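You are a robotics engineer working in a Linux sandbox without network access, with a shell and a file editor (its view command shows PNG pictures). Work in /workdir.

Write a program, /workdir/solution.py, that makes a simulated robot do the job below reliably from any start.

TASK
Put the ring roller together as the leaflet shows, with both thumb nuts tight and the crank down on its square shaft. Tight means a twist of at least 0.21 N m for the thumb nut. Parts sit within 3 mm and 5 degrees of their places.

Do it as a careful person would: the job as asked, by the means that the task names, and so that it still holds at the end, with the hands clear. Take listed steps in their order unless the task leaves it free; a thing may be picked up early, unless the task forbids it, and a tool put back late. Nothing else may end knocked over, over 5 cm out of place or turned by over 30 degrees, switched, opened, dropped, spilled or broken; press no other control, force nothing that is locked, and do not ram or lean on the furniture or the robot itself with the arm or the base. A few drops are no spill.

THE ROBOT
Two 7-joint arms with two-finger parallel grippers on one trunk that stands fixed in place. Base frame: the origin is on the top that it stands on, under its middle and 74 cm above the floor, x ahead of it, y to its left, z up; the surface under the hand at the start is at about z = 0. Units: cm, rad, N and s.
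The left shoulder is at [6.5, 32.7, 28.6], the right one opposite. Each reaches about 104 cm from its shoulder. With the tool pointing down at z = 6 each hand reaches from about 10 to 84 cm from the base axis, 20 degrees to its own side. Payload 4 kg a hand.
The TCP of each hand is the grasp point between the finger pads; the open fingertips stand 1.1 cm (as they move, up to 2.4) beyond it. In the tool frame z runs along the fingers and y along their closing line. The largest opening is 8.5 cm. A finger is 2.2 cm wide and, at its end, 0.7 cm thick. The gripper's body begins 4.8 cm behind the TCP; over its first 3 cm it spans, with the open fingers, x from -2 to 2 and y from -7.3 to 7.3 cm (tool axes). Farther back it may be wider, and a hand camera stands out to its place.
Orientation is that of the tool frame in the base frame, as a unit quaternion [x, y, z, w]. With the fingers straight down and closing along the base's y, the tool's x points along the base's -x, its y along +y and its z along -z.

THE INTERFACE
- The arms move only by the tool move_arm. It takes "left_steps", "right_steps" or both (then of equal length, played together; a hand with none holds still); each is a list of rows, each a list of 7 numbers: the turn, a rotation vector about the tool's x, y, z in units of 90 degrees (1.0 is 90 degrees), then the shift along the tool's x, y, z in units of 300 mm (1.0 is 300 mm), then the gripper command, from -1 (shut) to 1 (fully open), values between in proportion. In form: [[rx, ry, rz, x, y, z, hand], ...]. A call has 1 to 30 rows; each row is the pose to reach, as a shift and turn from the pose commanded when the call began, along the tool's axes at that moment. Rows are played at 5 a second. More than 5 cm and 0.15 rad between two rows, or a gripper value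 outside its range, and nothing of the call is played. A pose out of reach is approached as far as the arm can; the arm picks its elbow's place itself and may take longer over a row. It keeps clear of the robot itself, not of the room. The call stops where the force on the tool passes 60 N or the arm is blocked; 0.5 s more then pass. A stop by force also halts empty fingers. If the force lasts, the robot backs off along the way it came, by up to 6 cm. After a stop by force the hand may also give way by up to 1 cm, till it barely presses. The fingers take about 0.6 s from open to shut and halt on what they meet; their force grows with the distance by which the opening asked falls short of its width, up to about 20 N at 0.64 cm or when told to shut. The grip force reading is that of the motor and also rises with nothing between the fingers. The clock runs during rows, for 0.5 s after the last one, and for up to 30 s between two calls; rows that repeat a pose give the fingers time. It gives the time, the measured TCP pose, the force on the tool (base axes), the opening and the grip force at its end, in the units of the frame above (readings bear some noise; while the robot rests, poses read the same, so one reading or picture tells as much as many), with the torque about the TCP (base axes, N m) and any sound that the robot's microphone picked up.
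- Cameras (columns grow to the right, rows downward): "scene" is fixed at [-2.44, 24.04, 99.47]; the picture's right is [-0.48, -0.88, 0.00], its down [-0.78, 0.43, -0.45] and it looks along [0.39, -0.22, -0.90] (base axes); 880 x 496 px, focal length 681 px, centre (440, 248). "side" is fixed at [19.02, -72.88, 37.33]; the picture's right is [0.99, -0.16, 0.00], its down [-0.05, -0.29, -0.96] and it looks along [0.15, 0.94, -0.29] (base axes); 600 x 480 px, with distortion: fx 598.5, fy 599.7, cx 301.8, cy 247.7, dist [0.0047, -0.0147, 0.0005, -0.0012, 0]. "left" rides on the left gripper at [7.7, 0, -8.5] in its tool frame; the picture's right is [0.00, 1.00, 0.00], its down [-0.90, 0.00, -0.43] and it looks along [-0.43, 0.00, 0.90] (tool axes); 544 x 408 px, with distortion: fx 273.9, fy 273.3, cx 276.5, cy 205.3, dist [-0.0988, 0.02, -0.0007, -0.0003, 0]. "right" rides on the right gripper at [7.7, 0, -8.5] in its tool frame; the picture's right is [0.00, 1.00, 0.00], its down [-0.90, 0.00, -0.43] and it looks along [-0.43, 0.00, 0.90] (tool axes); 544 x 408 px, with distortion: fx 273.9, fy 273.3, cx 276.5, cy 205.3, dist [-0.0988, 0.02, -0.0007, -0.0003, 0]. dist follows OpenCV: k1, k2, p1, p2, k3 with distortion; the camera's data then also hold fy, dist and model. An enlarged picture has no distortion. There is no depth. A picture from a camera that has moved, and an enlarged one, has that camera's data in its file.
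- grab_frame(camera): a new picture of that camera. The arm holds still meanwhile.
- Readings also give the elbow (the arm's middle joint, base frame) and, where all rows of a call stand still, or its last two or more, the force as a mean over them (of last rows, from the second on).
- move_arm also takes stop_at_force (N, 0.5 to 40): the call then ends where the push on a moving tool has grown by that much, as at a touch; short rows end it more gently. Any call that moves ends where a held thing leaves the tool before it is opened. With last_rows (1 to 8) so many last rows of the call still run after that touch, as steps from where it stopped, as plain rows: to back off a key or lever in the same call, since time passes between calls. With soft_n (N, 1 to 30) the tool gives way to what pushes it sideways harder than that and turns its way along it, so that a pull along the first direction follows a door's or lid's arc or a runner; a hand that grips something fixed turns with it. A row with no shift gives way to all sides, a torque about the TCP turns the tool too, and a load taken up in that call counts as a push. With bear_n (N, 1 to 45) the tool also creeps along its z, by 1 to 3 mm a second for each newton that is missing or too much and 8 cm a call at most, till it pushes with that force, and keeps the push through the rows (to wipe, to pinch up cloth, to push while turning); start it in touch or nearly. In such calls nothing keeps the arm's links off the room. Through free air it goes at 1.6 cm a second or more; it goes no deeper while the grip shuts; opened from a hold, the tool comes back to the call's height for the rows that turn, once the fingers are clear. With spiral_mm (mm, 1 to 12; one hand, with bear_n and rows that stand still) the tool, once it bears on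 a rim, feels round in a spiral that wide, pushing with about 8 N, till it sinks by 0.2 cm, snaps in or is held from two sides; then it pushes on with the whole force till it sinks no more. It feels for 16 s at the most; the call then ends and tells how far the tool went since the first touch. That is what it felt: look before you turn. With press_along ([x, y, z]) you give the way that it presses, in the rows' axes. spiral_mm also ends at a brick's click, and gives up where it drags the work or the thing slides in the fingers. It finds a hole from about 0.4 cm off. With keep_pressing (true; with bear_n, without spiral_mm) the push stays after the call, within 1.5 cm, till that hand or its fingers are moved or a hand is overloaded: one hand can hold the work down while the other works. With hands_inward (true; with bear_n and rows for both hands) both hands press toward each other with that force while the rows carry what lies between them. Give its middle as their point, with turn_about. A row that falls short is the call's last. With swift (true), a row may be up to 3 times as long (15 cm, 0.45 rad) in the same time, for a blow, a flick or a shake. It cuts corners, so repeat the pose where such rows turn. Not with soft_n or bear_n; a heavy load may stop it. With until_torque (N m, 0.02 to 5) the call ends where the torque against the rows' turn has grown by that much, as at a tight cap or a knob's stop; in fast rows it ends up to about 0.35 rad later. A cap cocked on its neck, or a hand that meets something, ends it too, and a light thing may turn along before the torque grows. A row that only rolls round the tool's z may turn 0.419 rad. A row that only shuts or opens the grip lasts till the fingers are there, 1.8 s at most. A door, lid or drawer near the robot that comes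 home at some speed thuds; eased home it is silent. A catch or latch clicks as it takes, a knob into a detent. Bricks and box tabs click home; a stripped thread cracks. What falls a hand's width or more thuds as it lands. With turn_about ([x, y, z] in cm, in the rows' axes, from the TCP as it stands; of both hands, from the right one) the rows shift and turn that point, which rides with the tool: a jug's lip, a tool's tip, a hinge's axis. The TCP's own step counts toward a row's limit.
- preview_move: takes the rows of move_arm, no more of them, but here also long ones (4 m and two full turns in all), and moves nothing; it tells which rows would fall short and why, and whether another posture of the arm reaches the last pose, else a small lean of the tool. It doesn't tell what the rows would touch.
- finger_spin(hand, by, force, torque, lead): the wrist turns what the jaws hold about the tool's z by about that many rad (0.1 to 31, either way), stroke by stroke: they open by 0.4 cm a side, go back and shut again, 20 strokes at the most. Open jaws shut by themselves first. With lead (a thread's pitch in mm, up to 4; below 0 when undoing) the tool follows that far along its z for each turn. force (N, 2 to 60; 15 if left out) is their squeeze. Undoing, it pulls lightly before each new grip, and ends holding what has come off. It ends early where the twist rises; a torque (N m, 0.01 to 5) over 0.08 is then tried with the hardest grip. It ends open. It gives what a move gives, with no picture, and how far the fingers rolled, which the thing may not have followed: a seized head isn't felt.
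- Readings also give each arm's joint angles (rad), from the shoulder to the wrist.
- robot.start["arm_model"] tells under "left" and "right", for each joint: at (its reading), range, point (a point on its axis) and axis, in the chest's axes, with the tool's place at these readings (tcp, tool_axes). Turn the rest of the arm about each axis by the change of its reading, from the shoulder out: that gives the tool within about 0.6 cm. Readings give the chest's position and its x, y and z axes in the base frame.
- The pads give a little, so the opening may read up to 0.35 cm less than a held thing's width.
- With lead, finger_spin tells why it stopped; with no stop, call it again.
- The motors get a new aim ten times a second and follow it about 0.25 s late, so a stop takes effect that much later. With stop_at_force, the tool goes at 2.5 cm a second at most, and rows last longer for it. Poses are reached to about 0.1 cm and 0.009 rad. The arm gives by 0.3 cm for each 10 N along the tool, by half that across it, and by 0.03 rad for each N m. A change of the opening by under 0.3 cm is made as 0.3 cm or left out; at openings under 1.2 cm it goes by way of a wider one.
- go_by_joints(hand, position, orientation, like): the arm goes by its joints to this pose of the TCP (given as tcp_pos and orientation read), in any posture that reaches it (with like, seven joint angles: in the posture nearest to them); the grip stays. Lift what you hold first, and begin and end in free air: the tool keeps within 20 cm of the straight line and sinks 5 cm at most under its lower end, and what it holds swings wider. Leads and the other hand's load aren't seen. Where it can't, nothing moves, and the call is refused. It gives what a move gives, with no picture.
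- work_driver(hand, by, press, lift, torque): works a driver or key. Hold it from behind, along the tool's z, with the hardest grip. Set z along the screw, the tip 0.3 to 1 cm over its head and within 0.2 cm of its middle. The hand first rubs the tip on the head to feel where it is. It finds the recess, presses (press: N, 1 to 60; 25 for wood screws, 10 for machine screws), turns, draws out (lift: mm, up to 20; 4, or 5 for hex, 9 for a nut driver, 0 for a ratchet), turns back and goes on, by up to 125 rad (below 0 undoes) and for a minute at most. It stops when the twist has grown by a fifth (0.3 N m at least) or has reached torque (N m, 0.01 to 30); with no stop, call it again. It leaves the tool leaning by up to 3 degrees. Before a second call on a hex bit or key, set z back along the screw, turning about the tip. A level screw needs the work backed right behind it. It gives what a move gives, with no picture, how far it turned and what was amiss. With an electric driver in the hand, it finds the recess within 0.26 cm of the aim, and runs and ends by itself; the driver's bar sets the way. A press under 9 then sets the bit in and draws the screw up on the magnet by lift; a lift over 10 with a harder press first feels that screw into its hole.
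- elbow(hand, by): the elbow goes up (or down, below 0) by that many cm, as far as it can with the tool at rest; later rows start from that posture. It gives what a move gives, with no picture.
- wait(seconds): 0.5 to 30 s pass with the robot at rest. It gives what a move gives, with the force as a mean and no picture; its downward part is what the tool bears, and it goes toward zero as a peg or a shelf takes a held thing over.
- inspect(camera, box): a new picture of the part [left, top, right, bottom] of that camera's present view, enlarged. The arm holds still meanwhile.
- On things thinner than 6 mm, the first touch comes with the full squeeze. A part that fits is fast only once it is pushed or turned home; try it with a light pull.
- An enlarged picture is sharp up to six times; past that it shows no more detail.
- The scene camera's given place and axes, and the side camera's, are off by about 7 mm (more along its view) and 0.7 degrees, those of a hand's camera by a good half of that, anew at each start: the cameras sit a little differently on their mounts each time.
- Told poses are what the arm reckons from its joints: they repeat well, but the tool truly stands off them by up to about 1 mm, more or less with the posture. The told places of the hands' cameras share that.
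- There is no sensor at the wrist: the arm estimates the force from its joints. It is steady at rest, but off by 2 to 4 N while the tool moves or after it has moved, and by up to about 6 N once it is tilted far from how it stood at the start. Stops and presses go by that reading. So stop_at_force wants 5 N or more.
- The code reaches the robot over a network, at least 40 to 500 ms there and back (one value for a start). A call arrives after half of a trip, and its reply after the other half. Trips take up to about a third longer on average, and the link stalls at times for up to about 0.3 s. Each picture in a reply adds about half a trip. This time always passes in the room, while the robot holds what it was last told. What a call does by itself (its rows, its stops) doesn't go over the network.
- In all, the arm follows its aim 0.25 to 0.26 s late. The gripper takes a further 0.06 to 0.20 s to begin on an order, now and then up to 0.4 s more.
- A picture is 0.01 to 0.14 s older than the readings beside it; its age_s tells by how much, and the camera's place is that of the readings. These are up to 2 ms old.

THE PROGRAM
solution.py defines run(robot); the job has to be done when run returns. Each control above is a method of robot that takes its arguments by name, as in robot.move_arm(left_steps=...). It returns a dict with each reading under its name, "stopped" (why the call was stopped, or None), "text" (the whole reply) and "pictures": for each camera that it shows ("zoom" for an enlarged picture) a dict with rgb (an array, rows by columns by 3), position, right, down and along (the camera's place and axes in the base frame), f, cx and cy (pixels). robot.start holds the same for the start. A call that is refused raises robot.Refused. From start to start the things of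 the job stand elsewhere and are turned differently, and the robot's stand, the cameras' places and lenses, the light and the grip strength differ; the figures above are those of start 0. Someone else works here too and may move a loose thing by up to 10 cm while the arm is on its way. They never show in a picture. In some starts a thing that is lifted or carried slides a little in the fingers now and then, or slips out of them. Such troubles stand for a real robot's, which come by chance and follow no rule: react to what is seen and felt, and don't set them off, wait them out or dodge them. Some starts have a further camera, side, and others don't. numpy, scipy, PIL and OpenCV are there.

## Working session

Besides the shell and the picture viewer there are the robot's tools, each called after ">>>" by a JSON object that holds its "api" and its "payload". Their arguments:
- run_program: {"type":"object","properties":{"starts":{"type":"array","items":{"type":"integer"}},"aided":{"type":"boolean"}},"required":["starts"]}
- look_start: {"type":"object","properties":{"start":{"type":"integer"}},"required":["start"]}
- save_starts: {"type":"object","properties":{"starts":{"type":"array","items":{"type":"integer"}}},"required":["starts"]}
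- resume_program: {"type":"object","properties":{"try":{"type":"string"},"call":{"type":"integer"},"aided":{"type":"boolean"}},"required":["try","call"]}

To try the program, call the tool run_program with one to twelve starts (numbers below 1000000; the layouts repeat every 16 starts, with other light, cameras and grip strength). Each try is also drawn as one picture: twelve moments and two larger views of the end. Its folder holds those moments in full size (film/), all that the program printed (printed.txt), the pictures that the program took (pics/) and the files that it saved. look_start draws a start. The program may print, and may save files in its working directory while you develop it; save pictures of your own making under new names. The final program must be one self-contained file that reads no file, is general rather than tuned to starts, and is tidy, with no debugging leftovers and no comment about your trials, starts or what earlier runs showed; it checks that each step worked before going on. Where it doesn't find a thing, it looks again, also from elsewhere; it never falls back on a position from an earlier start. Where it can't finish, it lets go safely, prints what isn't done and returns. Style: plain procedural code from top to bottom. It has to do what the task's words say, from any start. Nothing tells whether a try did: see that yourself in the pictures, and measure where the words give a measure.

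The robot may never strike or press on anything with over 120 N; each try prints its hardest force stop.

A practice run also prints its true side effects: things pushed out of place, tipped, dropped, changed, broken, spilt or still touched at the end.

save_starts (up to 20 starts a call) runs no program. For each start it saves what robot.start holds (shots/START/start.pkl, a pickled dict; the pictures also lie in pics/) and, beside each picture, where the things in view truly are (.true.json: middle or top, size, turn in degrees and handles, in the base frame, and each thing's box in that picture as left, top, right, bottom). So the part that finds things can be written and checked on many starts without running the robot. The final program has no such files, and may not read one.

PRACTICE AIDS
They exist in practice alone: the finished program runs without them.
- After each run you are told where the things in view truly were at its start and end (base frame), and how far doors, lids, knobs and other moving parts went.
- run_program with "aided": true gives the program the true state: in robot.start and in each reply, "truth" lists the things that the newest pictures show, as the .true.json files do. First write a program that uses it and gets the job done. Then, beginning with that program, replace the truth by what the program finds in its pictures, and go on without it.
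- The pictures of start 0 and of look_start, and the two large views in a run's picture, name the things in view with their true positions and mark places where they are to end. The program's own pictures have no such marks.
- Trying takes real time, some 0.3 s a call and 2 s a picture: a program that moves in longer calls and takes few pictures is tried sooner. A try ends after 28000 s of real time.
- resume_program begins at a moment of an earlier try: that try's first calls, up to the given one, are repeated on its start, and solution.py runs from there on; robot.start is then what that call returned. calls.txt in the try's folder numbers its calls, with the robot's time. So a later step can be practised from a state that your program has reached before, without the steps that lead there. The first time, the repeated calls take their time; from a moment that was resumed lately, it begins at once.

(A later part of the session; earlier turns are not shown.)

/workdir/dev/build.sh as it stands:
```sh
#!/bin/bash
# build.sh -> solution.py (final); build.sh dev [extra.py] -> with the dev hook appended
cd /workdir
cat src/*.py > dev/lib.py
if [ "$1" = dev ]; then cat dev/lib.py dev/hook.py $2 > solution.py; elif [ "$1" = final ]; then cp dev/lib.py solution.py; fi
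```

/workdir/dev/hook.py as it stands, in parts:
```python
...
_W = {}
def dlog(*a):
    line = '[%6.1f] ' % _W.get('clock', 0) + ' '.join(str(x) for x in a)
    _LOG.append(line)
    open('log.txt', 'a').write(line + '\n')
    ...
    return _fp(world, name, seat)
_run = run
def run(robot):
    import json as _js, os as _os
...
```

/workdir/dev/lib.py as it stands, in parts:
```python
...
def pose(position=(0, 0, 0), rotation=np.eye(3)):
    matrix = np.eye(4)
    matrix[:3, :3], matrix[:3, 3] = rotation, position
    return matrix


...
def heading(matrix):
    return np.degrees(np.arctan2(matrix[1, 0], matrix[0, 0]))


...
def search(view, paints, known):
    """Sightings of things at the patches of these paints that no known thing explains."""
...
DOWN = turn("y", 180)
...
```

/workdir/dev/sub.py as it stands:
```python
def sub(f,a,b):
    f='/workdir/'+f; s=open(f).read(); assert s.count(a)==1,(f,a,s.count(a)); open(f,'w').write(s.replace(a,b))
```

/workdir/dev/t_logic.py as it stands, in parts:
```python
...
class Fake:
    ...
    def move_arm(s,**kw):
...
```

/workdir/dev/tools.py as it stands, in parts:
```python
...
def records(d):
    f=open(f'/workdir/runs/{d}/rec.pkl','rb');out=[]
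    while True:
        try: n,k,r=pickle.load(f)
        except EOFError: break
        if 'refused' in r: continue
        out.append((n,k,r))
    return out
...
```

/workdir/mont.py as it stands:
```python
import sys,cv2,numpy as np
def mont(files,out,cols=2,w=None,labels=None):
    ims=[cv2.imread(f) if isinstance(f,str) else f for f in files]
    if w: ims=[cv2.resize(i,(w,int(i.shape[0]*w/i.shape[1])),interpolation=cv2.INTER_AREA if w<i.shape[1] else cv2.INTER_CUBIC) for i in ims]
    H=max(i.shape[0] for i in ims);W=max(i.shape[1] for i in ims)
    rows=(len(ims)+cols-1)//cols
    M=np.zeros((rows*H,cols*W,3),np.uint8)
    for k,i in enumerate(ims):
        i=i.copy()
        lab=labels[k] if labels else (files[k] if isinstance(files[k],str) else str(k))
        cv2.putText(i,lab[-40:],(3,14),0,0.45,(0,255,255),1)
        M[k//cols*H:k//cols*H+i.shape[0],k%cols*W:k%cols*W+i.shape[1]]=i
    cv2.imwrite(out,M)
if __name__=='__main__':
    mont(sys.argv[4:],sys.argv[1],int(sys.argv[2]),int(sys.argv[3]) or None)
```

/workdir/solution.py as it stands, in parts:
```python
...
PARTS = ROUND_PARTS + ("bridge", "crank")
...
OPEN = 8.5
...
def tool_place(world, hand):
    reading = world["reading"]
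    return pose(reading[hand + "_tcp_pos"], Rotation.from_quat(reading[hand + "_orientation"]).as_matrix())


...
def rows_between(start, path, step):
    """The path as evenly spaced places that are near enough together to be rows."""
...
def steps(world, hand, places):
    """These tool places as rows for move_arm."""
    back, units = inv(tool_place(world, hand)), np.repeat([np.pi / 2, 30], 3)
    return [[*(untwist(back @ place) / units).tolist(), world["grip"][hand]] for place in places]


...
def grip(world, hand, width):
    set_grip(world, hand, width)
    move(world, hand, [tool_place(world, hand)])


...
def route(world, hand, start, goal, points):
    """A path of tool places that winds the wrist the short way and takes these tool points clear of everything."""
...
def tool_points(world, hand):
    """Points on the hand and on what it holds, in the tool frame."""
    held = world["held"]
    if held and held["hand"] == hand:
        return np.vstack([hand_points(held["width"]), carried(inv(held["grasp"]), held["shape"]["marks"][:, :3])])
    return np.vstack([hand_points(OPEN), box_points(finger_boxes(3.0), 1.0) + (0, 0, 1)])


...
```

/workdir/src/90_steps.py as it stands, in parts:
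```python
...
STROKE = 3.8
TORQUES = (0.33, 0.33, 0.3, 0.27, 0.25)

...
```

View /workdir/runs/016_start83/film.png

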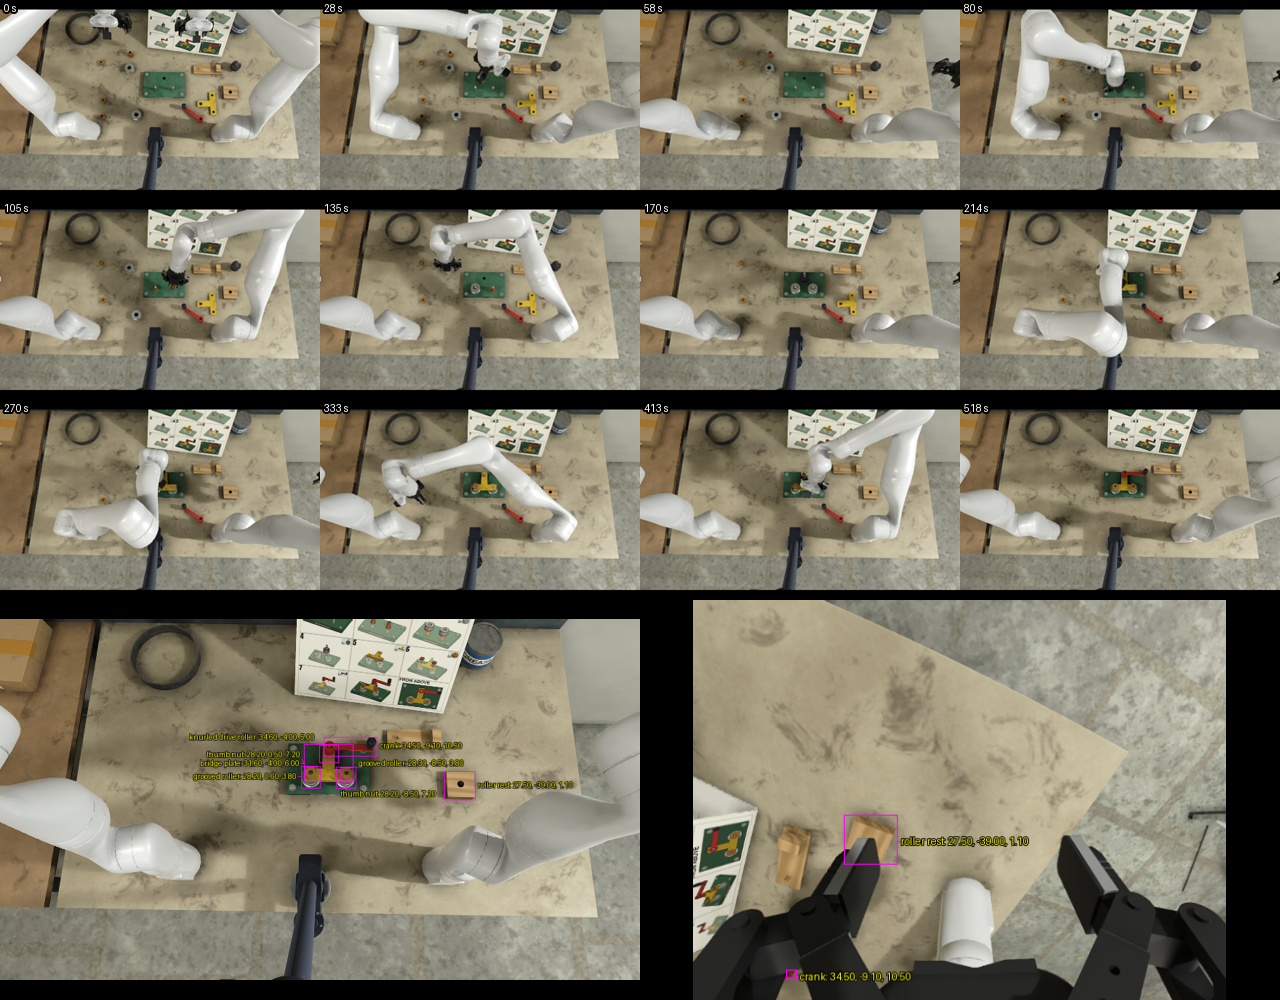

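```bash
cd /workdir; W=260 dev/odd 016_start83 016_start84 016_start89 016_start90; grep -h finger_spin runs/016*/log.txt | sed 's/.*Mz//' | cut -c40-400
```

```text
=========== 016_start83
[  40.7] #13 go_by_joints left 0 {'hand': 'left', 'position': [20.0068, 63.9924, 32.5], 'like': [-1.14660191889113, 0.08037619542619412, 0.0, 1.7170415664929806, 1.5254318169604568e-18, 1.3441748916706187, 0.012137905094815521], 'orientation': [0.8433914458128
[  59.4] S0 bush
[  83.2] S1 bush
[ 111.7] S2 roller
[ 128.9] S3 roller
[ 146.4] S4 drive
[ 165.2] S5 bridge
[ 193.2] S6 nut
[ 315.5] #172 finger_spin left 0 {'hand': 'left', 'by': 13, 'lead': 1.5, 'torque': 0.33} p [28.19, 0.53, 8.92] F [0.9, -0.6, 0.3] Mz -0.08 q [ 0.7  0.5 -0.3  2.   0.3  0.7  1.7] the twist at the wrist rose to the torque asked for fingers rolled: 3.316 | stroke
[ 317.8] S7 nut
[ 341.2] #184 mv right 13  p [26.16, 3.95, 12.9] F [-0.2, 0.3, -1.9] Mz -0.01 q [ 0.4  0.8 -1.1  1.8  0.8  1.1 -0.5] STOP9 the held thing left the tool; the commanded pose is now the 
[ 344.8]   <lower_onto_seat> False
[ 346.6]   <confirm> (False, 'nut[28.33 -8.53  6.73] t0 h-92 q0.34 s0.87')
[ 356.4] #194 go_by_joints right 0 {'hand': 'right', 'position': [20.0332, -64.0076, 32.5], 'like': [-1.14660191889113, 0.08037619542619412, 0.0, 1.7170415664929806, 1.5254318169604757e-18, 1.3441748916706187, 0.012137905094815672], 'orientation': [0.843391445
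[ 474.4] #248 finger_spin right 0 {'hand': 'right', 'by': 13, 'lead': 1.5, 'torque': 0.33} p [28.27, -8.49, 8.89] F [0.1, -0.2, -1.5] Mz -0.05 q [ 0.8  0.4  0.   2.2 -0.   0.5 -1.8] the twist at the wrist rose to the torque asked for fingers rolled: 3.002 | st
[ 476.5] S8 crank
=========== 016_start84
[  47.2] #14 go_by_joints left 0 {'hand': 'left', 'position': [19.9868, 64.0124, 32.5], 'like': [-1.14660191889113, 0.08037619542619412, 0.0, 1.7170415664929806, 1.5254318169604568e-18, 1.3441748916706187, 0.012137905094815521], 'orientation': [0.8433914458128
[  67.9] S0 bush
[ 106.2] S1 bush
[ 129.7] S2 roller
[ 155.4] S3 roller
[ 177.9] S4 drive
[ 208.8] S5 bridge
[ 236.2] S6 nut
[ 375.1] #173 finger_spin left 0 {'hand': 'left', 'by': 13, 'lead': 1.5, 'torque': 0.33} p [28.25, 0.59, 9.08] F [-0.2, -1.6, -1.0] Mz -0.02 q [ 0.8  0.5 -0.3  2.   0.2  0.6  1.5] the twist at the wrist rose to the torque asked for fingers rolled: 2.897 | stro
[ 377.8] S7 nut
[ 530.9] #228 finger_spin left 0 {'hand': 'left', 'by': 13, 'lead': 1.5, 'torque': 0.33} p [28.26, -8.43, 9.11] F [0.7, -0.9, -0.3] Mz -0.08 q [ 1.   0.6 -0.1  1.7  0.1  0.8  0.7] the twist at the wrist rose to the torque asked for fingers rolled: 4.433 | stro
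[ 533.7] S8 crank
=========== 016_start89
[  65.1] S0 bush
[  86.5] #43 mv left 2 {'saf': 10} p [28.55, 20.33, 5.27] F [3.5, -3.8, 2.3] Mz 0.02 q [ 0.5  0.5 -0.   2.2  0.   0.6 -0. ] STOP2 touch
[  90.4] S1 bush
[ 114.7] S2 roller
[ 145.3] S3 roller
[ 173.6] S4 drive
[ 192.1] S5 bridge
[ 222.4] S6 nut
[ 355.2] #183 finger_spin left 0 {'hand': 'left', 'by': 13, 'lead': 1.5, 'torque': 0.33} p [28.28, 20.48, 9.06] F [1.2, -2.6, 0.3] Mz -0.02 q [ 0.5  0.3 -0.   2.4  0.   0.4  0.5] the twist at the wrist rose to the torque asked for fingers rolled: 1.676 | strok
[ 357.6] S7 nut
[ 493.4] #240 finger_spin right 0 {'hand': 'right', 'by': 13, 'lead': 1.5, 'torque': 0.33} p [28.16, 11.48, 9.12] F [-2.5, -1.7, -0.8] Mz 0.0 q [ 0.9  0.7 -0.3  1.6  0.3  0.8 -0.9] the twist at the wrist rose to the torque asked for fingers rolled: 2.094 | str
[ 496.0] S8 crank
=========== 016_start90
[  62.9] #21 go_by_joints left 0 {'hand': 'left', 'position': [19.9968, 64.0024, 32.5], 'like': [-1.1466019188911298, 0.08043020523495303, 0.0, 1.7173080224286834, 1.1546948141117868e-16, 1.343854425926157, 0.012137905094815205], 'orientation': [0.843391445812
[  62.9] S0 bush
[  89.8] S1 bush
[ 120.5] S2 roller
[ 123.5]   <pick> False
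[ 148.5] S3 roller
[ 169.0] S4 drive
[ 180.7] #95 go_by_joints right 0 {'hand': 'right', 'position': [20.0232, -63.9976, 32.5], 'like': [-1.14660191889113, 0.08043020523495303, 0.0, 1.7173080224286834, -5.544642377032145e-17, 1.343854425926157, 0.01213790509481569], 'orientation': [0.843391445812
[ 205.6] S5 bridge
[ 228.2] S6 nut
[ 346.2] #177 finger_spin left 0 {'hand': 'left', 'by': 13, 'lead': 1.5, 'torque': 0.33} p [23.23, 5.42, 8.98] F [0.3, -2.9, -0.3] Mz 0.07 q [ 0.8  0.4 -0.3  2.2  0.2  0.5  0.9] the twist at the wrist rose to the torque asked for fingers rolled: 2.566 | stroke
[ 348.7] S7 nut
[ 363.2]   <best_plan> None
[ 363.2]   <pick> False
[ 363.2]   <best_plan> None
[ 380.5]   <set_aside> True
[ 510.6] #248 finger_spin right 0 {'hand': 'right', 'by': 13, 'lead': 1.5, 'torque': 0.33} p [23.26, -3.47, 8.95] F [-1.0, -0.9, -0.4] Mz 0.11 q [ 1.   0.4 -0.1  2.2  0.1  0.6 -1.3] the twist at the wrist rose to the torque asked for fingers rolled: 2.618 | st
[ 513.1] S8 crank
  1.7] the twist at the wrist rose to the torque asked for fingers rolled: 3.316 | strokes: 3 | stopped: 
 -1.8] the twist at the wrist rose to the torque asked for fingers rolled: 3.002 | strokes: 3 | stopped: 
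  1.5] the twist at the wrist rose to the torque asked for fingers rolled: 2.897 | strokes: 3 | stopped: 
  0.7] the twist at the wrist rose to the torque asked for fingers rolled: 4.433 | strokes: 4 | stopped: 
  0.5] the twist at the wrist rose to the torque asked for fingers rolled: 1.676 | strokes: 3 | stopped: 
0.9] the twist at the wrist rose to the torque asked for fingers rolled: 2.094 | strokes: 3 | stopped: 
 0.9] the twist at the wrist rose to the torque asked for fingers rolled: 2.566 | strokes: 3 | stopped: 
-1.3] the twist at the wrist rose to the torque asked for fingers rolled: 2.618 | strokes: 3 | stopped: 
```

```bash
cd /workdir; dev/lg 016_start83 'STEP 7' '#203 ' 190 | head -50; echo; dev/lg 016_start90 'STEP 2' 'STEP 3' 170 | head -24; cd dev; python - <<'E'
from tools import *
R=records('015_start79')
print([t for t in R[264][2].get('truth',[]) if 'nut' in t['name']])
print(R[260][2]['text'][-600:]); print({k:v for k,v in R[261][2].items() if k not in('truth','text') and 'left' not in k and 'right' not in k})
E
```

```text
[ 317.8] === STEP 7 nut after call 176
[ 317.8]   <survey> ['crank[ 15.71 -19.     2.93] t14 h54 q0.79 s1.00', 'nut[21.95 27.96  0.75] t0 h-1 q0.83 s1.00', 'bush[28.18  0.34  3.75] t0 h1 q0.89 s0.89', 'bush[28.22 -8.66  3.75] t0 
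[ 317.8]   <best_plan> nut right c1.6 open5.0 w3.0 g[-0.    0.    2.55] tilt 0/0 goal[28.22 -8.66  6.5 ] t0 h-90
[ 317.8]   <best_plan> nut right c1.6 open5.0 w3.0 g[-0.    0.    2.55] tilt 0/0 goal[28.22 -8.66  6.5 ] t0 h-90
[ 323.4] #177 mv left 22  p [31.31, 52.64, 27.75] w 5.58 F [0.4, -1.8, 1.8] Mz -0.09 q [-0.2  0.1  0.5  1.9 -0.   1.2  0.8]  
[ 325.7] #178 mv left 9  p [20.07, 63.94, 32.62] w 5.58 F [1.2, -0.9, -1.1] Mz -0.07 q [-0.5  0.1  0.7  1.7 -0.   1.3  0.1]  
[ 331.5] #179 mv right 22  p [21.6, 3.24, 15.82] w 5.0 F [-0.5, 0.4, -2.6] Mz -0.07 q [ 0.4  0.7 -1.2  1.9  0.8  1.1 -0.5]  
[ 333.5] #180 mv right 7  p [21.9, 27.99, 9.36] w 5.0 F [0.4, 1.4, -3.0] Mz -0.08 q [ 0.9  1.2 -1.1  1.   1.   1.4  0.5]  
[ 333.5]   <best_plan> nut right c0.4 open5.0 w3.0 g[-0.    0.    2.55] tilt 0/0 goal[28.22 -8.66  6.5 ] t0 h-90
[ 337.7] #182 mv right 2 {'saf': 12} p [22.03, 28.07, 2.63] w 5.0 F [-1.1, 0.6, -0.7] Mz -0.09 q [ 0.9  1.3 -1.1  1.1  1.1  1.3  0.5]  
[ 338.9] #183 mv right 1  p [22.02, 28.06, 2.61] w 2.96 F [-1.2, 0.6, -1.0] Mz -0.08 q [ 0.9  1.3 -1.1  1.1  1.1  1.3  0.5]  
[ 338.9]   <close_on> True
[ 338.9]   <pick> True
[ 338.9]   <offset> (array([37.21, -6.49,  0.03]), array([-6.  , 36.73]), 'h -2.2')
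[ 341.2] #184 mv right 13  p [26.16, 3.95, 12.9] w 0.0 F [-0.2, 0.3, -1.9] Mz -0.01 q [ 0.4  0.8 -1.1  1.8  0.8  1.1 -0.5] STOP9 the held thing left the tool; the commanded pose is now the 
[ 341.9] #185 mv right 1  p [26.18, 3.95, 12.9] w 0.0 F [0.2, 0.3, -2.8] Mz -0.06 q [ 0.4  0.8 -1.1  1.8  0.8  1.1 -0.5]  
[ 342.9] #186 mv right 1  p [26.18, 3.95, 12.89] w 0.99 F [0.3, 0.3, -2.6] Mz -0.06 q [ 0.4  0.8 -1.1  1.8  0.8  1.1 -0.5]  
[ 344.8] #187 mv right 3  p [26.15, 3.92, 19.78] w 0.99 F [0.2, -0.6, -1.9] Mz -0.01 q [ 0.3  0.7 -1.2  1.7  0.7  1.2 -0.4]  
[ 344.8]   <lower_onto_seat> False
[ 344.8]   <plate_shift> [-0.   -0.   -0.    0.07  0.05  0.  ]
[ 344.8]   <offset> (array([0., 0., 0.]), array([0., 0.]), 'h 0.0')
[ 346.6] #190 mv right 4  p [28.48, -8.17, 25.84] w 8.47 F [0.1, 0.1, -2.4] Mz -0.05 q [-0.2  0.5 -1.5  1.9  0.6  1.3 -0.2]  
[ 346.6]   <plate_shift> [0.   0.   0.   0.01 0.05 0.  ]
[ 346.6]   <offset> (array([ 0.12, -0.52,  0.34]), array([-0.07,  0.09]), 'h -1.9')
[ 346.6]   <confirm> (False, 'nut[28.33 -8.53  6.73] t0 h-92 q0.34 s0.87')
[ 351.7] #193 mv right 19  p [19.86, -63.93, 33.04] w 8.47 F [0.5, 2.1, -2.5] Mz 0.04 q [-2.2  0.4 -1.6  1.7  0.5  1.5 -0.5]  
[ 356.4] #194 go_by_joints right 0 {'hand': 'right', 'position': [20.0332, -64.0076, 32.5], 'like': [-1.14660191889113, 0.08037619542619412, 0.0, 1.7170415664929806, 1.5254318169604757e-18, 
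[ 356.4]   <search> ['nut[25.28  8.8   0.75] t0 h1 q0.79 s1.00']
[ 356.4]   <survey> ['crank[ 15.71 -19.     2.93] t14 h54 q0.79 s1.00', 'bush[28.18  0.34  3.75] t0 h1 q0.89 s0.89', 'bush[28.22 -8.66  3.75] t0 h15 q0.87 s0.86', 'roller[28.18  0.34  3.8 ] 
[ 356.4]   <best_plan> nut right c2.0 open4.4 w3.0 g[0.   0.   2.55] tilt 0/0 goal[28.22 -8.66  6.5 ] t0 h-45
[ 356.4]   <best_plan> nut right c2.0 open4.4 w3.0 g[0.   0.   2.55] tilt 0/0 goal[28.22 -8.66  6.5 ] t0 h-45
[ 362.2] #197 mv right 22  p [25.45, 5.86, 12.88] w 4.39 F [0.4, 2.0, -0.1] Mz -0.07 q [ 0.6  0.7 -0.9  1.8  0.6  1.  -0.2]  
[ 363.7] #198 mv right 1  p [25.42, 8.8, 9.79] w 4.39 F [-0.2, 0.5, -2.3] Mz -0.11 q [ 0.6  0.8 -0.8  1.7  0.7  0.9 -0.2]  
[ 363.7]   <best_plan> nut right c0.9 open4.4 w3.0 g[0.   0.   2.55] tilt 0/0 goal[28.22 -8.66  6.5 ] t0 h-45
[ 367.4] #200 mv right 2 {'saf': 12} p [25.34, 8.83, 2.52] w 4.39 F [-0.7, 0.3, -1.9] Mz 0.01 q [ 0.7  0.9 -0.7  1.8  0.8  0.8 -0.2]  
[ 368.5] #201 mv right 1  p [25.34, 8.84, 2.52] w 2.96 F [-1.0, 0.5, -1.9] Mz 0.01 q [ 0.7  0.9 -0.7  1.8  0.8  0.8 -0.2]  
[ 368.5]   <close_on> True
[ 368.5]   <pick> True
[ 368.5]   <offset> (array([17.77, -6.5 ,  0.01]), array([-2.76, 17.55]), 'h 0.9')
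[ 371.4] #202 mv right 8  p [28.1, -8.59, 11.83] w 2.96 F [-0.3, 1.7, -2.7] Mz -0.1 q [ 0.3  0.5 -0.7  2.1  0.5  0.7 -0.5]  

[ 120.5] === STEP 2 roller after call 60
[ 120.5]   <survey> ['crank[ 37.76 -33.7    2.93] t14 h-173 q0.73 s1.00', 'drive[ 25.64 -21.95   4.45] t0 h26 q0.78 s1.00', 'bridge[ 11.15 -16.97   0.5 ] t0 h-8 q0.81 s1.
[ 120.5]   <best_plan> roller right c0.4 open7.0 w5.0 g[ 0.   -0.    2.29] tilt 0/0 goal[23.19  5.59  2.3 ] t0 h-0
[ 120.5]   <best_plan> roller right c0.4 open7.0 w5.0 g[ 0.   -0.    2.29] tilt 0/0 goal[23.19  5.59  2.3 ] t0 h-0
[ 123.5] #61 mv right 7  p [29.53, 21.01, 9.35] w 6.99 F [-1.1, 0.2, -0.5] Mz 0.02 q [ 0.8  1.  -0.8  1.2  0.7  1.2 -2.1]  
[ 123.5]   <search> ['nut[5.   8.71 0.88] t9 h-1 q0.63 s0.53', 'roller[38.91 20.27  1.53] t0 h2 q0.71 s1.00']
[ 123.5]   <pick> False
[ 123.5]   <survey> ['crank[ 37.76 -33.7    2.93] t14 h-173 q0.73 s1.00', 'drive[ 25.64 -21.95   4.45] t0 h26 q0.78 s1.00', 'bridge[ 11.15 -16.97   0.5 ] t0 h-8 q0.81 s1.
[ 123.5]   <best_plan> roller right c0.5 open7.0 w5.0 g[ 0.   -0.    2.29] tilt 0/0 goal[23.19  5.59  2.3 ] t0 h-15
[ 123.5]   <best_plan> roller right c0.5 open7.0 w5.0 g[ 0.   -0.    2.29] tilt 0/0 goal[23.19  5.59  2.3 ] t0 h-15
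[ 132.5] #64 mv right 5  p [14.86, 5.73, 9.33] w 6.99 F [0.5, 0.7, 0.7] Mz 0.16 q [ 0.7  0.7 -0.9  2.   0.8  0.9 -2.1]  
[ 132.5]   <best_plan> roller right c0.4 open7.0 w5.0 g[ 0.   -0.    2.29] tilt 0/0 goal[23.19  5.59  2.3 ] t0 h-15
[ 136.4] #66 mv right 2 {'saf': 12} p [14.84, 5.69, 2.36] w 6.99 F [-0.3, -0.6, 3.3] Mz 0.26 q [ 0.8  0.8 -0.8  2.   1.   0.7 -2.2]  
[ 138.2] #67 mv right 1  p [14.83, 5.7, 2.33] w 4.96 F [-0.8, -1.1, 2.9] Mz 0.24 q [ 0.8  0.8 -0.8  2.   1.   0.7 -2.2]  
[ 138.2]   <close_on> True
[ 138.2]   <pick> True
[ 139.9] #68 mv right 5  p [23.21, 5.66, 11.8] w 4.96 F [-0.7, 0.3, -2.0] Mz 0.15 q [ 0.6  0.7 -0.9  1.8  0.7  1.  -2.1]  
[ 139.9]   <measure_held> True change in tool frame [ 0.05  0.05  0.    0.06 -0.05 -0.08] [0.82 0.64 0.82]
[ 139.9]   <plate_shift> [-0.   -0.   -0.03 -0.   -0.04  0.02]
[ 141.9] #71 mv right 1 {'saf': 10} p [23.08, 5.51, 10.03] w 4.96 F [0.2, 0.1, -0.6] Mz 0.17 q [ 0.6  0.7 -0.9  1.9  0.7  0.9 -2.1]  
[ 144.8] #72 mv right 2 {'saf': 10} p [23.17, 5.52, 4.64] w 4.96 F [-0.8, -0.3, 3.2] Mz 0.19 q [ 0.6  0.8 -0.8  1.9  0.9  0.8 -2.2]  
[ 145.7] #73 mv right 1  p [23.17, 5.52, 4.64] w 4.96 F [-0.8, 0.2, 3.1] Mz 0.17 q [ 0.6  0.8 -0.8  1.9  0.9  0.8 -2.2]  
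[ 145.7]   <measure_held> True change in tool frame [ 0.02 -0.02 -0.   -0.02  0.01  0.  ] [0.84 0.65 0.84]
[ 145.7]   <offset> (array([0.03, 0.1 , 0.17]), array([0.03, 0.  ]), 'h -0.1')
[{'name': 'thumb nut', 'centre': [28.2, 20.5, 7.2], 'size': [3.0, 3.0, 1.5], 'yaw': 122.0, 'tilt': 0, 'foot_top_z': [6.5, 8.0]}, {'name': 'thumb nut', 'centre': [28.2, 11.5, 7.2], 'size': [3.0, 3.0, 1.5], 'yaw': 126.0, 'tilt': 0, 'foot_top_z': [6.5, 8.0]}]
ft_grasp_force: 0.1
left_joint angles: [0.061, 0.607, -0.977, 2.241, 0.826, 0.705, 2.183]
left_elbow: [29.62, 32.4, 63.39]
right_tcp_pos: [20.08, -63.97, 32.5]
right_orientation: [0.844, -0.537, 0.002, 0.002]
right_force: [1.0, -0.9, -0.3]
right_mean force: [1.02, -0.98, -0.3]
right_moment: [0.28, 0.22, -0.14]
right_gripper_width: 2.84
right_grasp_force: 0.0
right_joint angles: [-0.801, 0.072, 0.375, 1.731, -0.024, 1.34, 0.049]
right_elbow: [7.79, -35.69, 70.5]
chest position: [0.0, -0.01, 28.57]
chest axes: [[1.0, 0.0, 0.0], [0.0, 1.0, 0.0], [0.0, 0.0, 1.0]]
fingers rolled: 10.297
strokes: 10
{'stopped': 'the twist at the wrist rose to the torque asked for', 'clock': 637.0, 'chest position': [0.0, -0.01, 28.57], 'chest axes': [[1.0, 0.0, 0.0], [0.0, 1.0, 0.0], [0.0, 0.0, 1.0]], 'fingers rolled': 1.047, 'strokes': 3, 'pictures': {}}
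```

```bash
cd /workdir/dev; cat > t_nut.py <<'E'
"""total turn of each nut (mod 360) from aided records"""
from tools import *
def hd(r,h): return heading(pose(rotation=Rotation.from_quat(r[h+'_orientation']).as_matrix())@DOWN)
for d in sys.argv[1:]:
    R=records(d)
    for i,(n,k,r) in enumerate(R):
        if n!='finger_spin' or R[i-1][0]=='finger_spin': continue
        h=k['hand'];p=np.array(r[h+'_tcp_pos'][:2])
        def nut(j): return next((t for t in R[j][2].get('truth') or [] if 'nut' in t['name'] and norm(np.array(t['centre'][:2])-p)<1),None)
        j0=max(j for j in range(i) if R[j][0]=='inspect');a=nut(j0)
        j1=min(j for j in range(i,len(R)) if R[j][0]=='inspect');b=nut(j1)
        spins=[R[j][2] for j in range(i,j1) if R[j][0]=='finger_spin']
        if a and b: print(d,h,'z',a['centre'][2],b['centre'][2],'turn mod 360:',(a['yaw']-b['yaw'])%360,[(s['fingers rolled'],s['strokes']) for s in spins])
E
python t_nut.py 015_start65 015_start71 015_start75 015_start79 011_start2 011_start8 012_start12 012_start5 013_start0
```

```text
015_start65 left z 8.3 7.2 turn mod 360: 290.0 [(3.299, 3)]
015_start65 right z 8.1 7.2 turn mod 360: 276.0 [(3.875, 4)]
015_start71 right z 8.1 7.2 turn mod 360: 277.0 [(3.526, 3)]
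015_start71 right z 8.1 7.2 turn mod 360: 276.0 [(3.456, 3)]
015_start75 right z 8.1 7.2 turn mod 360: 278.0 [(2.182, 3)]
015_start75 left z 8.1 7.2 turn mod 360: 279.0 [(2.094, 3)]
015_start79 left z 8.1 7.2 turn mod 360: 276.0 [(4.102, 5)]
015_start79 left z 8.1 7.2 turn mod 360: 281.0 [(10.297, 10), (1.047, 3)]
011_start2 left z 8.1 7.2 turn mod 360: 277.0 [(12.008, 6), (9.844, 6)]
011_start2 left z 8.1 7.2 turn mod 360: 277.0 [(12.008, 6), (12.008, 5), (7.854, 5)]
011_start8 right z 8.1 7.2 turn mod 360: 275.0 [(0.384, 2)]
011_start8 right z 8.1 7.2 turn mod 360: 278.0 [(0.506, 2)]
```

```bash
cd /workdir; ls runs/010_start8; grep -n -i -E 'spin|yaw|nut' runs/010_start8/log.txt | tail -42 | cut -c1-330
```

```text
calls.txt
film
film.png
pics
printed.txt
solution.pygrep: runs/010_start8/log.txt: No such file or directory
```

```bash
cd /workdir; tail -50 runs/010_start8/printed.txt | cut -c1-300; tail -45 runs/010_start8/solution.py
```

```text
shut t 337.6 real 9 [28.12, 10.56, 10.07] w 3.0 F [-0.2, -1.0, 1.5] M [0.26, -0.25, -0.09] q7 -0.159 None {}
turn t 341.0 real 23 [28.15, 10.44, 9.97] w 3.0 F [0.4, -2.7, 2.3] M [-0.32, -0.22, -0.01] q7 -2.499 None {}
open t 342.8 real 28 [28.13, 10.47, 9.98] w 3.93 F [-0.4, 1.5, 1.9] M [-0.16, -0.04, -0.02] q7 -2.503 None {}
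back t 346.2 real 35 [28.21, 10.52, 10.0] w 3.93 F [-1.2, -0.3, 0.6] M [0.14, -0.18, -0.06] q7 -0.154 None {}
    [([28.2, 10.5, 8.0], 0, 35.0)]
shut t 347.3 real 39 [28.19, 10.52, 10.0] w 3.0 F [-0.5, -0.2, 0.3] M [0.18, -0.31, -0.06] q7 -0.152 None {}
turn t 350.6 real 50 [28.17, 10.48, 9.87] w 3.0 F [1.5, -5.9, 0.6] M [0.24, -0.13, -0.03] q7 -2.496 None {}
open t 352.0 real 53 [28.16, 10.51, 9.88] w 3.93 F [1.1, -0.3, 0.5] M [0.21, 0.05, -0.04] q7 -2.494 None {}
back t 355.5 real 61 [28.11, 10.51, 9.87] w 3.93 F [0.7, -0.5, 0.9] M [0.1, 0.04, -0.08] q7 -0.161 None {}
    [([28.2, 10.5, 7.9], 0, 160.0)]
shut t 356.8 real 65 [28.19, 10.55, 9.91] w 3.04 F [2.0, 0.7, 0.1] M [0.0, -0.08, -0.1] q7 -0.161 None {}
turn t 360.3 real 76 [28.16, 10.47, 9.78] w 3.04 F [4.4, -4.5, -0.1] M [-0.05, 0.18, 0.02] q7 -2.499 None {}
open t 361.7 real 80 [28.14, 10.5, 9.79] w 3.96 F [-0.2, 0.1, -1.1] M [0.05, -0.18, 0.01] q7 -2.498 None {}
back t 365.2 real 89 [28.13, 10.54, 9.81] w 3.96 F [1.4, -0.2, 0.5] M [0.13, 0.12, 0.02] q7 -0.159 None {}
    [([28.2, 10.5, 7.8], 0, -75.0)]
shut t 366.5 real 94 [28.16, 10.54, 9.79] w 3.04 F [3.4, 0.7, 1.0] M [0.13, 0.07, 0.0] q7 -0.161 None {}
turn t 369.8 real 106 [28.17, 10.46, 9.69] w 3.04 F [3.6, -7.0, -1.6] M [0.15, 0.0, 0.03] q7 -2.496 None {}
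open t 371.4 real 110 [28.15, 10.48, 9.69] w 3.93 F [0.8, -0.7, -0.2] M [0.16, 0.07, -0.06] q7 -2.494 None {}
back t 374.9 real 118 [28.18, 10.49, 9.65] w 3.93 F [0.8, -1.5, 0.6] M [0.21, 0.01, -0.11] q7 -0.159 None {}
    [([28.2, 10.5, 7.7], 0, 50.0)]
shut t 376.0 real 121 [28.18, 10.51, 9.65] w 3.0 F [1.8, -1.0, 1.2] M [0.21, 0.0, -0.11] q7 -0.159 None {}
turn t 379.4 real 136 [28.22, 10.51, 9.54] w 2.96 F [4.9, -2.6, 0.7] M [0.03, -0.08, -0.04] q7 -2.492 None {}
open t 380.7 real 142 [28.19, 10.53, 9.55] w 3.87 F [1.3, -0.5, -0.2] M [0.21, 0.02, -0.02] q7 -2.491 None {}
back t 384.8 real 152 [28.03, 10.48, 9.51] w 3.87 F [1.4, -0.2, 0.1] M [0.01, 0.08, 0.02] q7 -0.154 None {}
    [([28.2, 10.5, 7.6], 0, 178.0)]
shut t 386.1 real 158 [28.18, 10.51, 9.53] w 2.96 F [4.6, 0.3, 0.1] M [0.07, 0.02, 0.02] q7 -0.155 None {}
turn t 389.5 real 178 [28.17, 10.47, 9.46] w 2.96 F [2.1, -3.3, 0.9] M [0.35, -0.38, -0.09] q7 -2.491 None {}
open t 391.0 real 185 [28.16, 10.48, 9.47] w 3.87 F [-0.9, -1.1, 1.1] M [0.26, -0.28, -0.1] q7 -2.496 None {}
back t 394.3 real 196 [28.16, 10.52, 9.51] w 3.87 F [-0.2, -1.6, -0.5] M [0.35, -0.18, -0.11] q7 -0.15 None {}
    [([28.2, 10.5, 7.5], 0, -57.0)]
shut t 395.6 real 203 [28.18, 10.5, 9.47] w 3.0 F [2.1, -0.7, -1.1] M [0.31, -0.19, -0.16] q7 -0.157 None {}
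turn t 398.9 real 222 [28.17, 10.47, 9.37] w 3.0 F [2.4, -2.9, -1.3] M [0.13, -0.1, -0.09] q7 -2.489 None {}
open t 399.9 real 225 [28.05, 10.54, 9.4] w 3.93 F [-0.3, -1.5, -1.0] M [0.3, -0.12, -0.11] q7 -2.496 None {}
back t 403.3 real 237 [28.15, 10.54, 9.41] w 3.93 F [0.9, -1.7, -0.1] M [0.24, 0.04, -0.12] q7 -0.155 None {}
    [([28.2, 10.5, 7.4], 0, 67.0)]
spin 0.30 t 446.5 real 476 [28.14, 10.46, 9.3] w 4.6 F [1.6, 1.1, -0.2] M [0.04, 0.19, -0.08] q7 -0.379 the twist at the wrist rose to the torque asked for {'fingers rolled': 8.011, 'strokes': 5}
    ['fingers rolled: 8.011', 'strokes: 5', 'stopped: the twist at the wrist rose to the torque asked for']
    [([28.2, 10.5, 7.2], 0, -21.0)]
spin 0.30 t 468.2 real 628 [28.28, 10.47, 9.25] w 4.49 F [-1.9, -1.7, 0.0] M [0.27, -0.36, 0.01] q7 -1.236 the twist at the wrist rose to the torque asked for {'fingers rolled': 0.995, 'strokes': 4}
    ['fingers rolled: 0.995', 'strokes: 4', 'stopped: the twist at the wrist rose to the torque asked for']
    [([28.2, 10.5, 7.2], 0, -22.0)]
spin 0.22 t 479.9 real 703 [28.28, 10.48, 9.23] w 4.49 F [0.4, -1.3, 1.3] M [0.18, -0.04, -0.11] q7 -1.229 the twist at the wrist rose to the torque asked for {'fingers rolled': 0.0, 'strokes': 2}
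    ['fingers rolled: 0.0', 'strokes: 2', 'stopped: the twist at the wrist rose to the torque asked for']
    [([28.2, 10.5, 7.2], 0, -22.0)]
spin 0.40 t 517.3 real 927 [28.28, 10.5, 9.23] w 4.52 F [1.5, -1.7, 1.3] M [0.4, 0.13, -0.05] q7 -0.848 the twist at the wrist rose to the torque asked for {'fingers rolled': 2.496, 'strokes': 5}
    ['fingers rolled: 2.496', 'strokes: 5', 'stopped: the twist at the wrist rose to the torque asked for']
    [([28.2, 10.5, 7.2], 0, -23.0)]
spin 0.60 t 584.9 real 1368 [28.23, 10.48, 9.25] w 4.56 F [1.0, -1.6, 1.9] M [0.43, -0.02, 0.0] q7 -3.058 None {'fingers rolled': 15.359, 'strokes': 6}
    ['chest axes: [[1.0, 0.0, 0.0], [0.0, 1.0, 0.0], [0.0, 0.0, 1.0]]', 'fingers rolled: 15.359', 'strokes: 6']
    [([28.2, 10.5, 7.2], 0, -26.0)]
import numpy as np, time
def run(robot):
    t0=time.time()
    def show(tag,r):
        print(tag,'t',r['clock'],'real %.0f'%(time.time()-t0),r['right_tcp_pos'],'w',r['right_gripper_width'],'F',r['right_force'],'M',r['right_moment'],'q7',r['right_joint angles'][6],r['stopped'],{k:r[k] for k in r if k in('fingers rolled','strokes') or 'sound' in k})
    def nut():
        r=robot.inspect(camera='right',box=[186,194,364,328])
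        print('   ',[(t['centre'],t['tilt'],t.get('yaw')) for t in r['truth'] if 'nut' in t['name'] and t['centre'][2]>3])
    def row(a,z,g): return [0,0,a/(np.pi/2),0,0,z/30,g]
    O=2*3.9/8.5-1
    show('start',robot.start);nut()
    show('open',robot.move_arm(right_steps=[row(0,0,O)]));nut()
    show('back',robot.move_arm(right_steps=[row(-.41*k,0,O) for k in range(1,4)]))
    for s in range(7):
        show('shut',robot.move_arm(right_steps=[row(0,0,-1)]))
        show('turn',robot.move_arm(right_steps=[row(.41*k,.15*.41*k/2/np.pi,-1) for k in range(1,11)]))
        show('open',robot.move_arm(right_steps=[row(0,0,O)]))
        show('back',robot.move_arm(right_steps=[row(-.41*k,0,O) for k in range(1,11)]));nut()
    for tq in (.3,.3,.22,.4,.6):
        r=robot.finger_spin(hand='right',by=20,lead=1.5,torque=tq);show('spin %.2f'%tq,r);print('   ',r['text'].split('\n')[-3:]);nut()
```

```bash
cd /workdir/dev; cat > t_nut2.py <<'E'
"""tool turn between last grip on the table and the start of run_down, for each nut; truth given by hand: run then (x,y,yaw) of nuts at start and end"""
from tools import *
def hd(r,h): return heading(pose(rotation=Rotation.from_quat(r[h+'_orientation']).as_matrix())@DOWN)
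def go(d,starts,ends):
    R=records(d);L=open(f'/workdir/runs/{d}/log.txt').read().split('\n');import re
    n=0;ev=[]
    for l in L:
        m=re.search(r'\] #(\d+) ',l)
        if m: n=int(m[1])
        if '<close_on>' in l and 'True' in l: pick=n
        if '<lower_onto_seat>' in l and 'True' in l: low=n
        if '<run_down>' in l: ev.append((pick,low,n))
    for pick,low,n in ev:
        h=R[n+1][1]['hand'];a=R[pick][2];b=next(r for _,_,r in R[low::-1] if 'left_tcp_pos' in r)
        s=min(starts,key=lambda t:norm(np.array(t[:2])-a[h+'_tcp_pos'][:2]));e=min(ends,key=lambda t:norm(np.array(t[:2])-b[h+'_tcp_pos'][:2]))
        ok=norm(np.array(s[:2])-a[h+'_tcp_pos'][:2])<1
        print(d,h,'total mod 360: %.0f'%((s[2]+hd(b,h)-hd(a,h)-e[2])%360) if ok else 'regripped','rolled',R[n+1][2]['fingers rolled'])
if __name__=='__main__':
    go('016_start83',[(43.5,30.9,-85),(22.1,28.1,-7)],[(28.2,.5,-32),(28.2,-8.5,-9)])
    go('016_start84',[(39.7,16.3,-147),(40,36.3,154)],[(28.2,-8.5,-62),(28.2,.5,-137)])
    go('016_start89',[(19.8,28.5,65),(31.1,42.7,-66)],[(28.2,11.5,162),(28.2,20.5,-71)])
    go('016_start90',[(39.3,5.7,-162),(4.7,8.5,134)],[(23.2,5.5,-79),(23.2,-3.5,-143)])
E
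python t_nut2.py
```

```text
016_start83 left total mod 360: 277 rolled 3.316
016_start83 right regripped rolled 3.002
016_start84 left total mod 360: 277 rolled 2.897
016_start84 left total mod 360: 275 rolled 4.433
016_start89 left total mod 360: 276 rolled 1.676
016_start89 right total mod 360: 277 rolled 2.094
016_start90 left total mod 360: 278 rolled 2.566
016_start90 right regripped rolled 2.618
```

```bash
cd /workdir; python - <<'E'
import sys; sys.path.insert(0,'dev')
from sub import sub
sub('src/90_steps.py','TORQUES = (0.33, 0.33, 0.3, 0.27, 0.25)','TORQUES = (0.42, 0.38, 0.34, 0.3, 0.27, 0.25)')
sub('dev/hook.py','''_run = run
''','''_fly = fly
_RNG = np.random.default_rng()
def fly(world, hand, goal):
    h = world['held']; p = _W['cfg'].get('drop', 0); done = _W.setdefault('dropped', [])
    if not (h and h['hand'] == hand and p and h['kind'] not in done and h['kind'] in _W['cfg'].get('kinds', PARTS) and _RNG.random() < p): return _fly(world, hand, goal)
    done.append(h['kind']); T = tool_place(world, hand)
    rows = rows_between(T, route(world, hand, T, goal, tool_points(world, hand)), 4.5)[:26]
    k = int(_RNG.integers(1, len(rows) + 1)); rows = (rows + rows[-1:] * 3)[:k + 3]; st = steps(world, hand, rows)
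    for r in st[k - 1:]: r[6] = min(1., 2 * (h['width'] + 2.5) / OPEN - 1)
    dlog('!!! DROP', h['kind'], 'at', rows[k][:3, 3])
    world['reading'] = world['robot'].move_arm(**{hand + '_steps': st}); grip(world, hand, 0)
    return False
_run = run
''')
E
sed -i "s/grep -E 'False|/grep -E 'DROP|False|/" dev/odd; echo '{"quick":1,"drop":0.7}' > dev/cfg.json; dev/build.sh dev; python -c "import ast;ast.parse(open('solution.py').read())"
```

```text
(no output)
```

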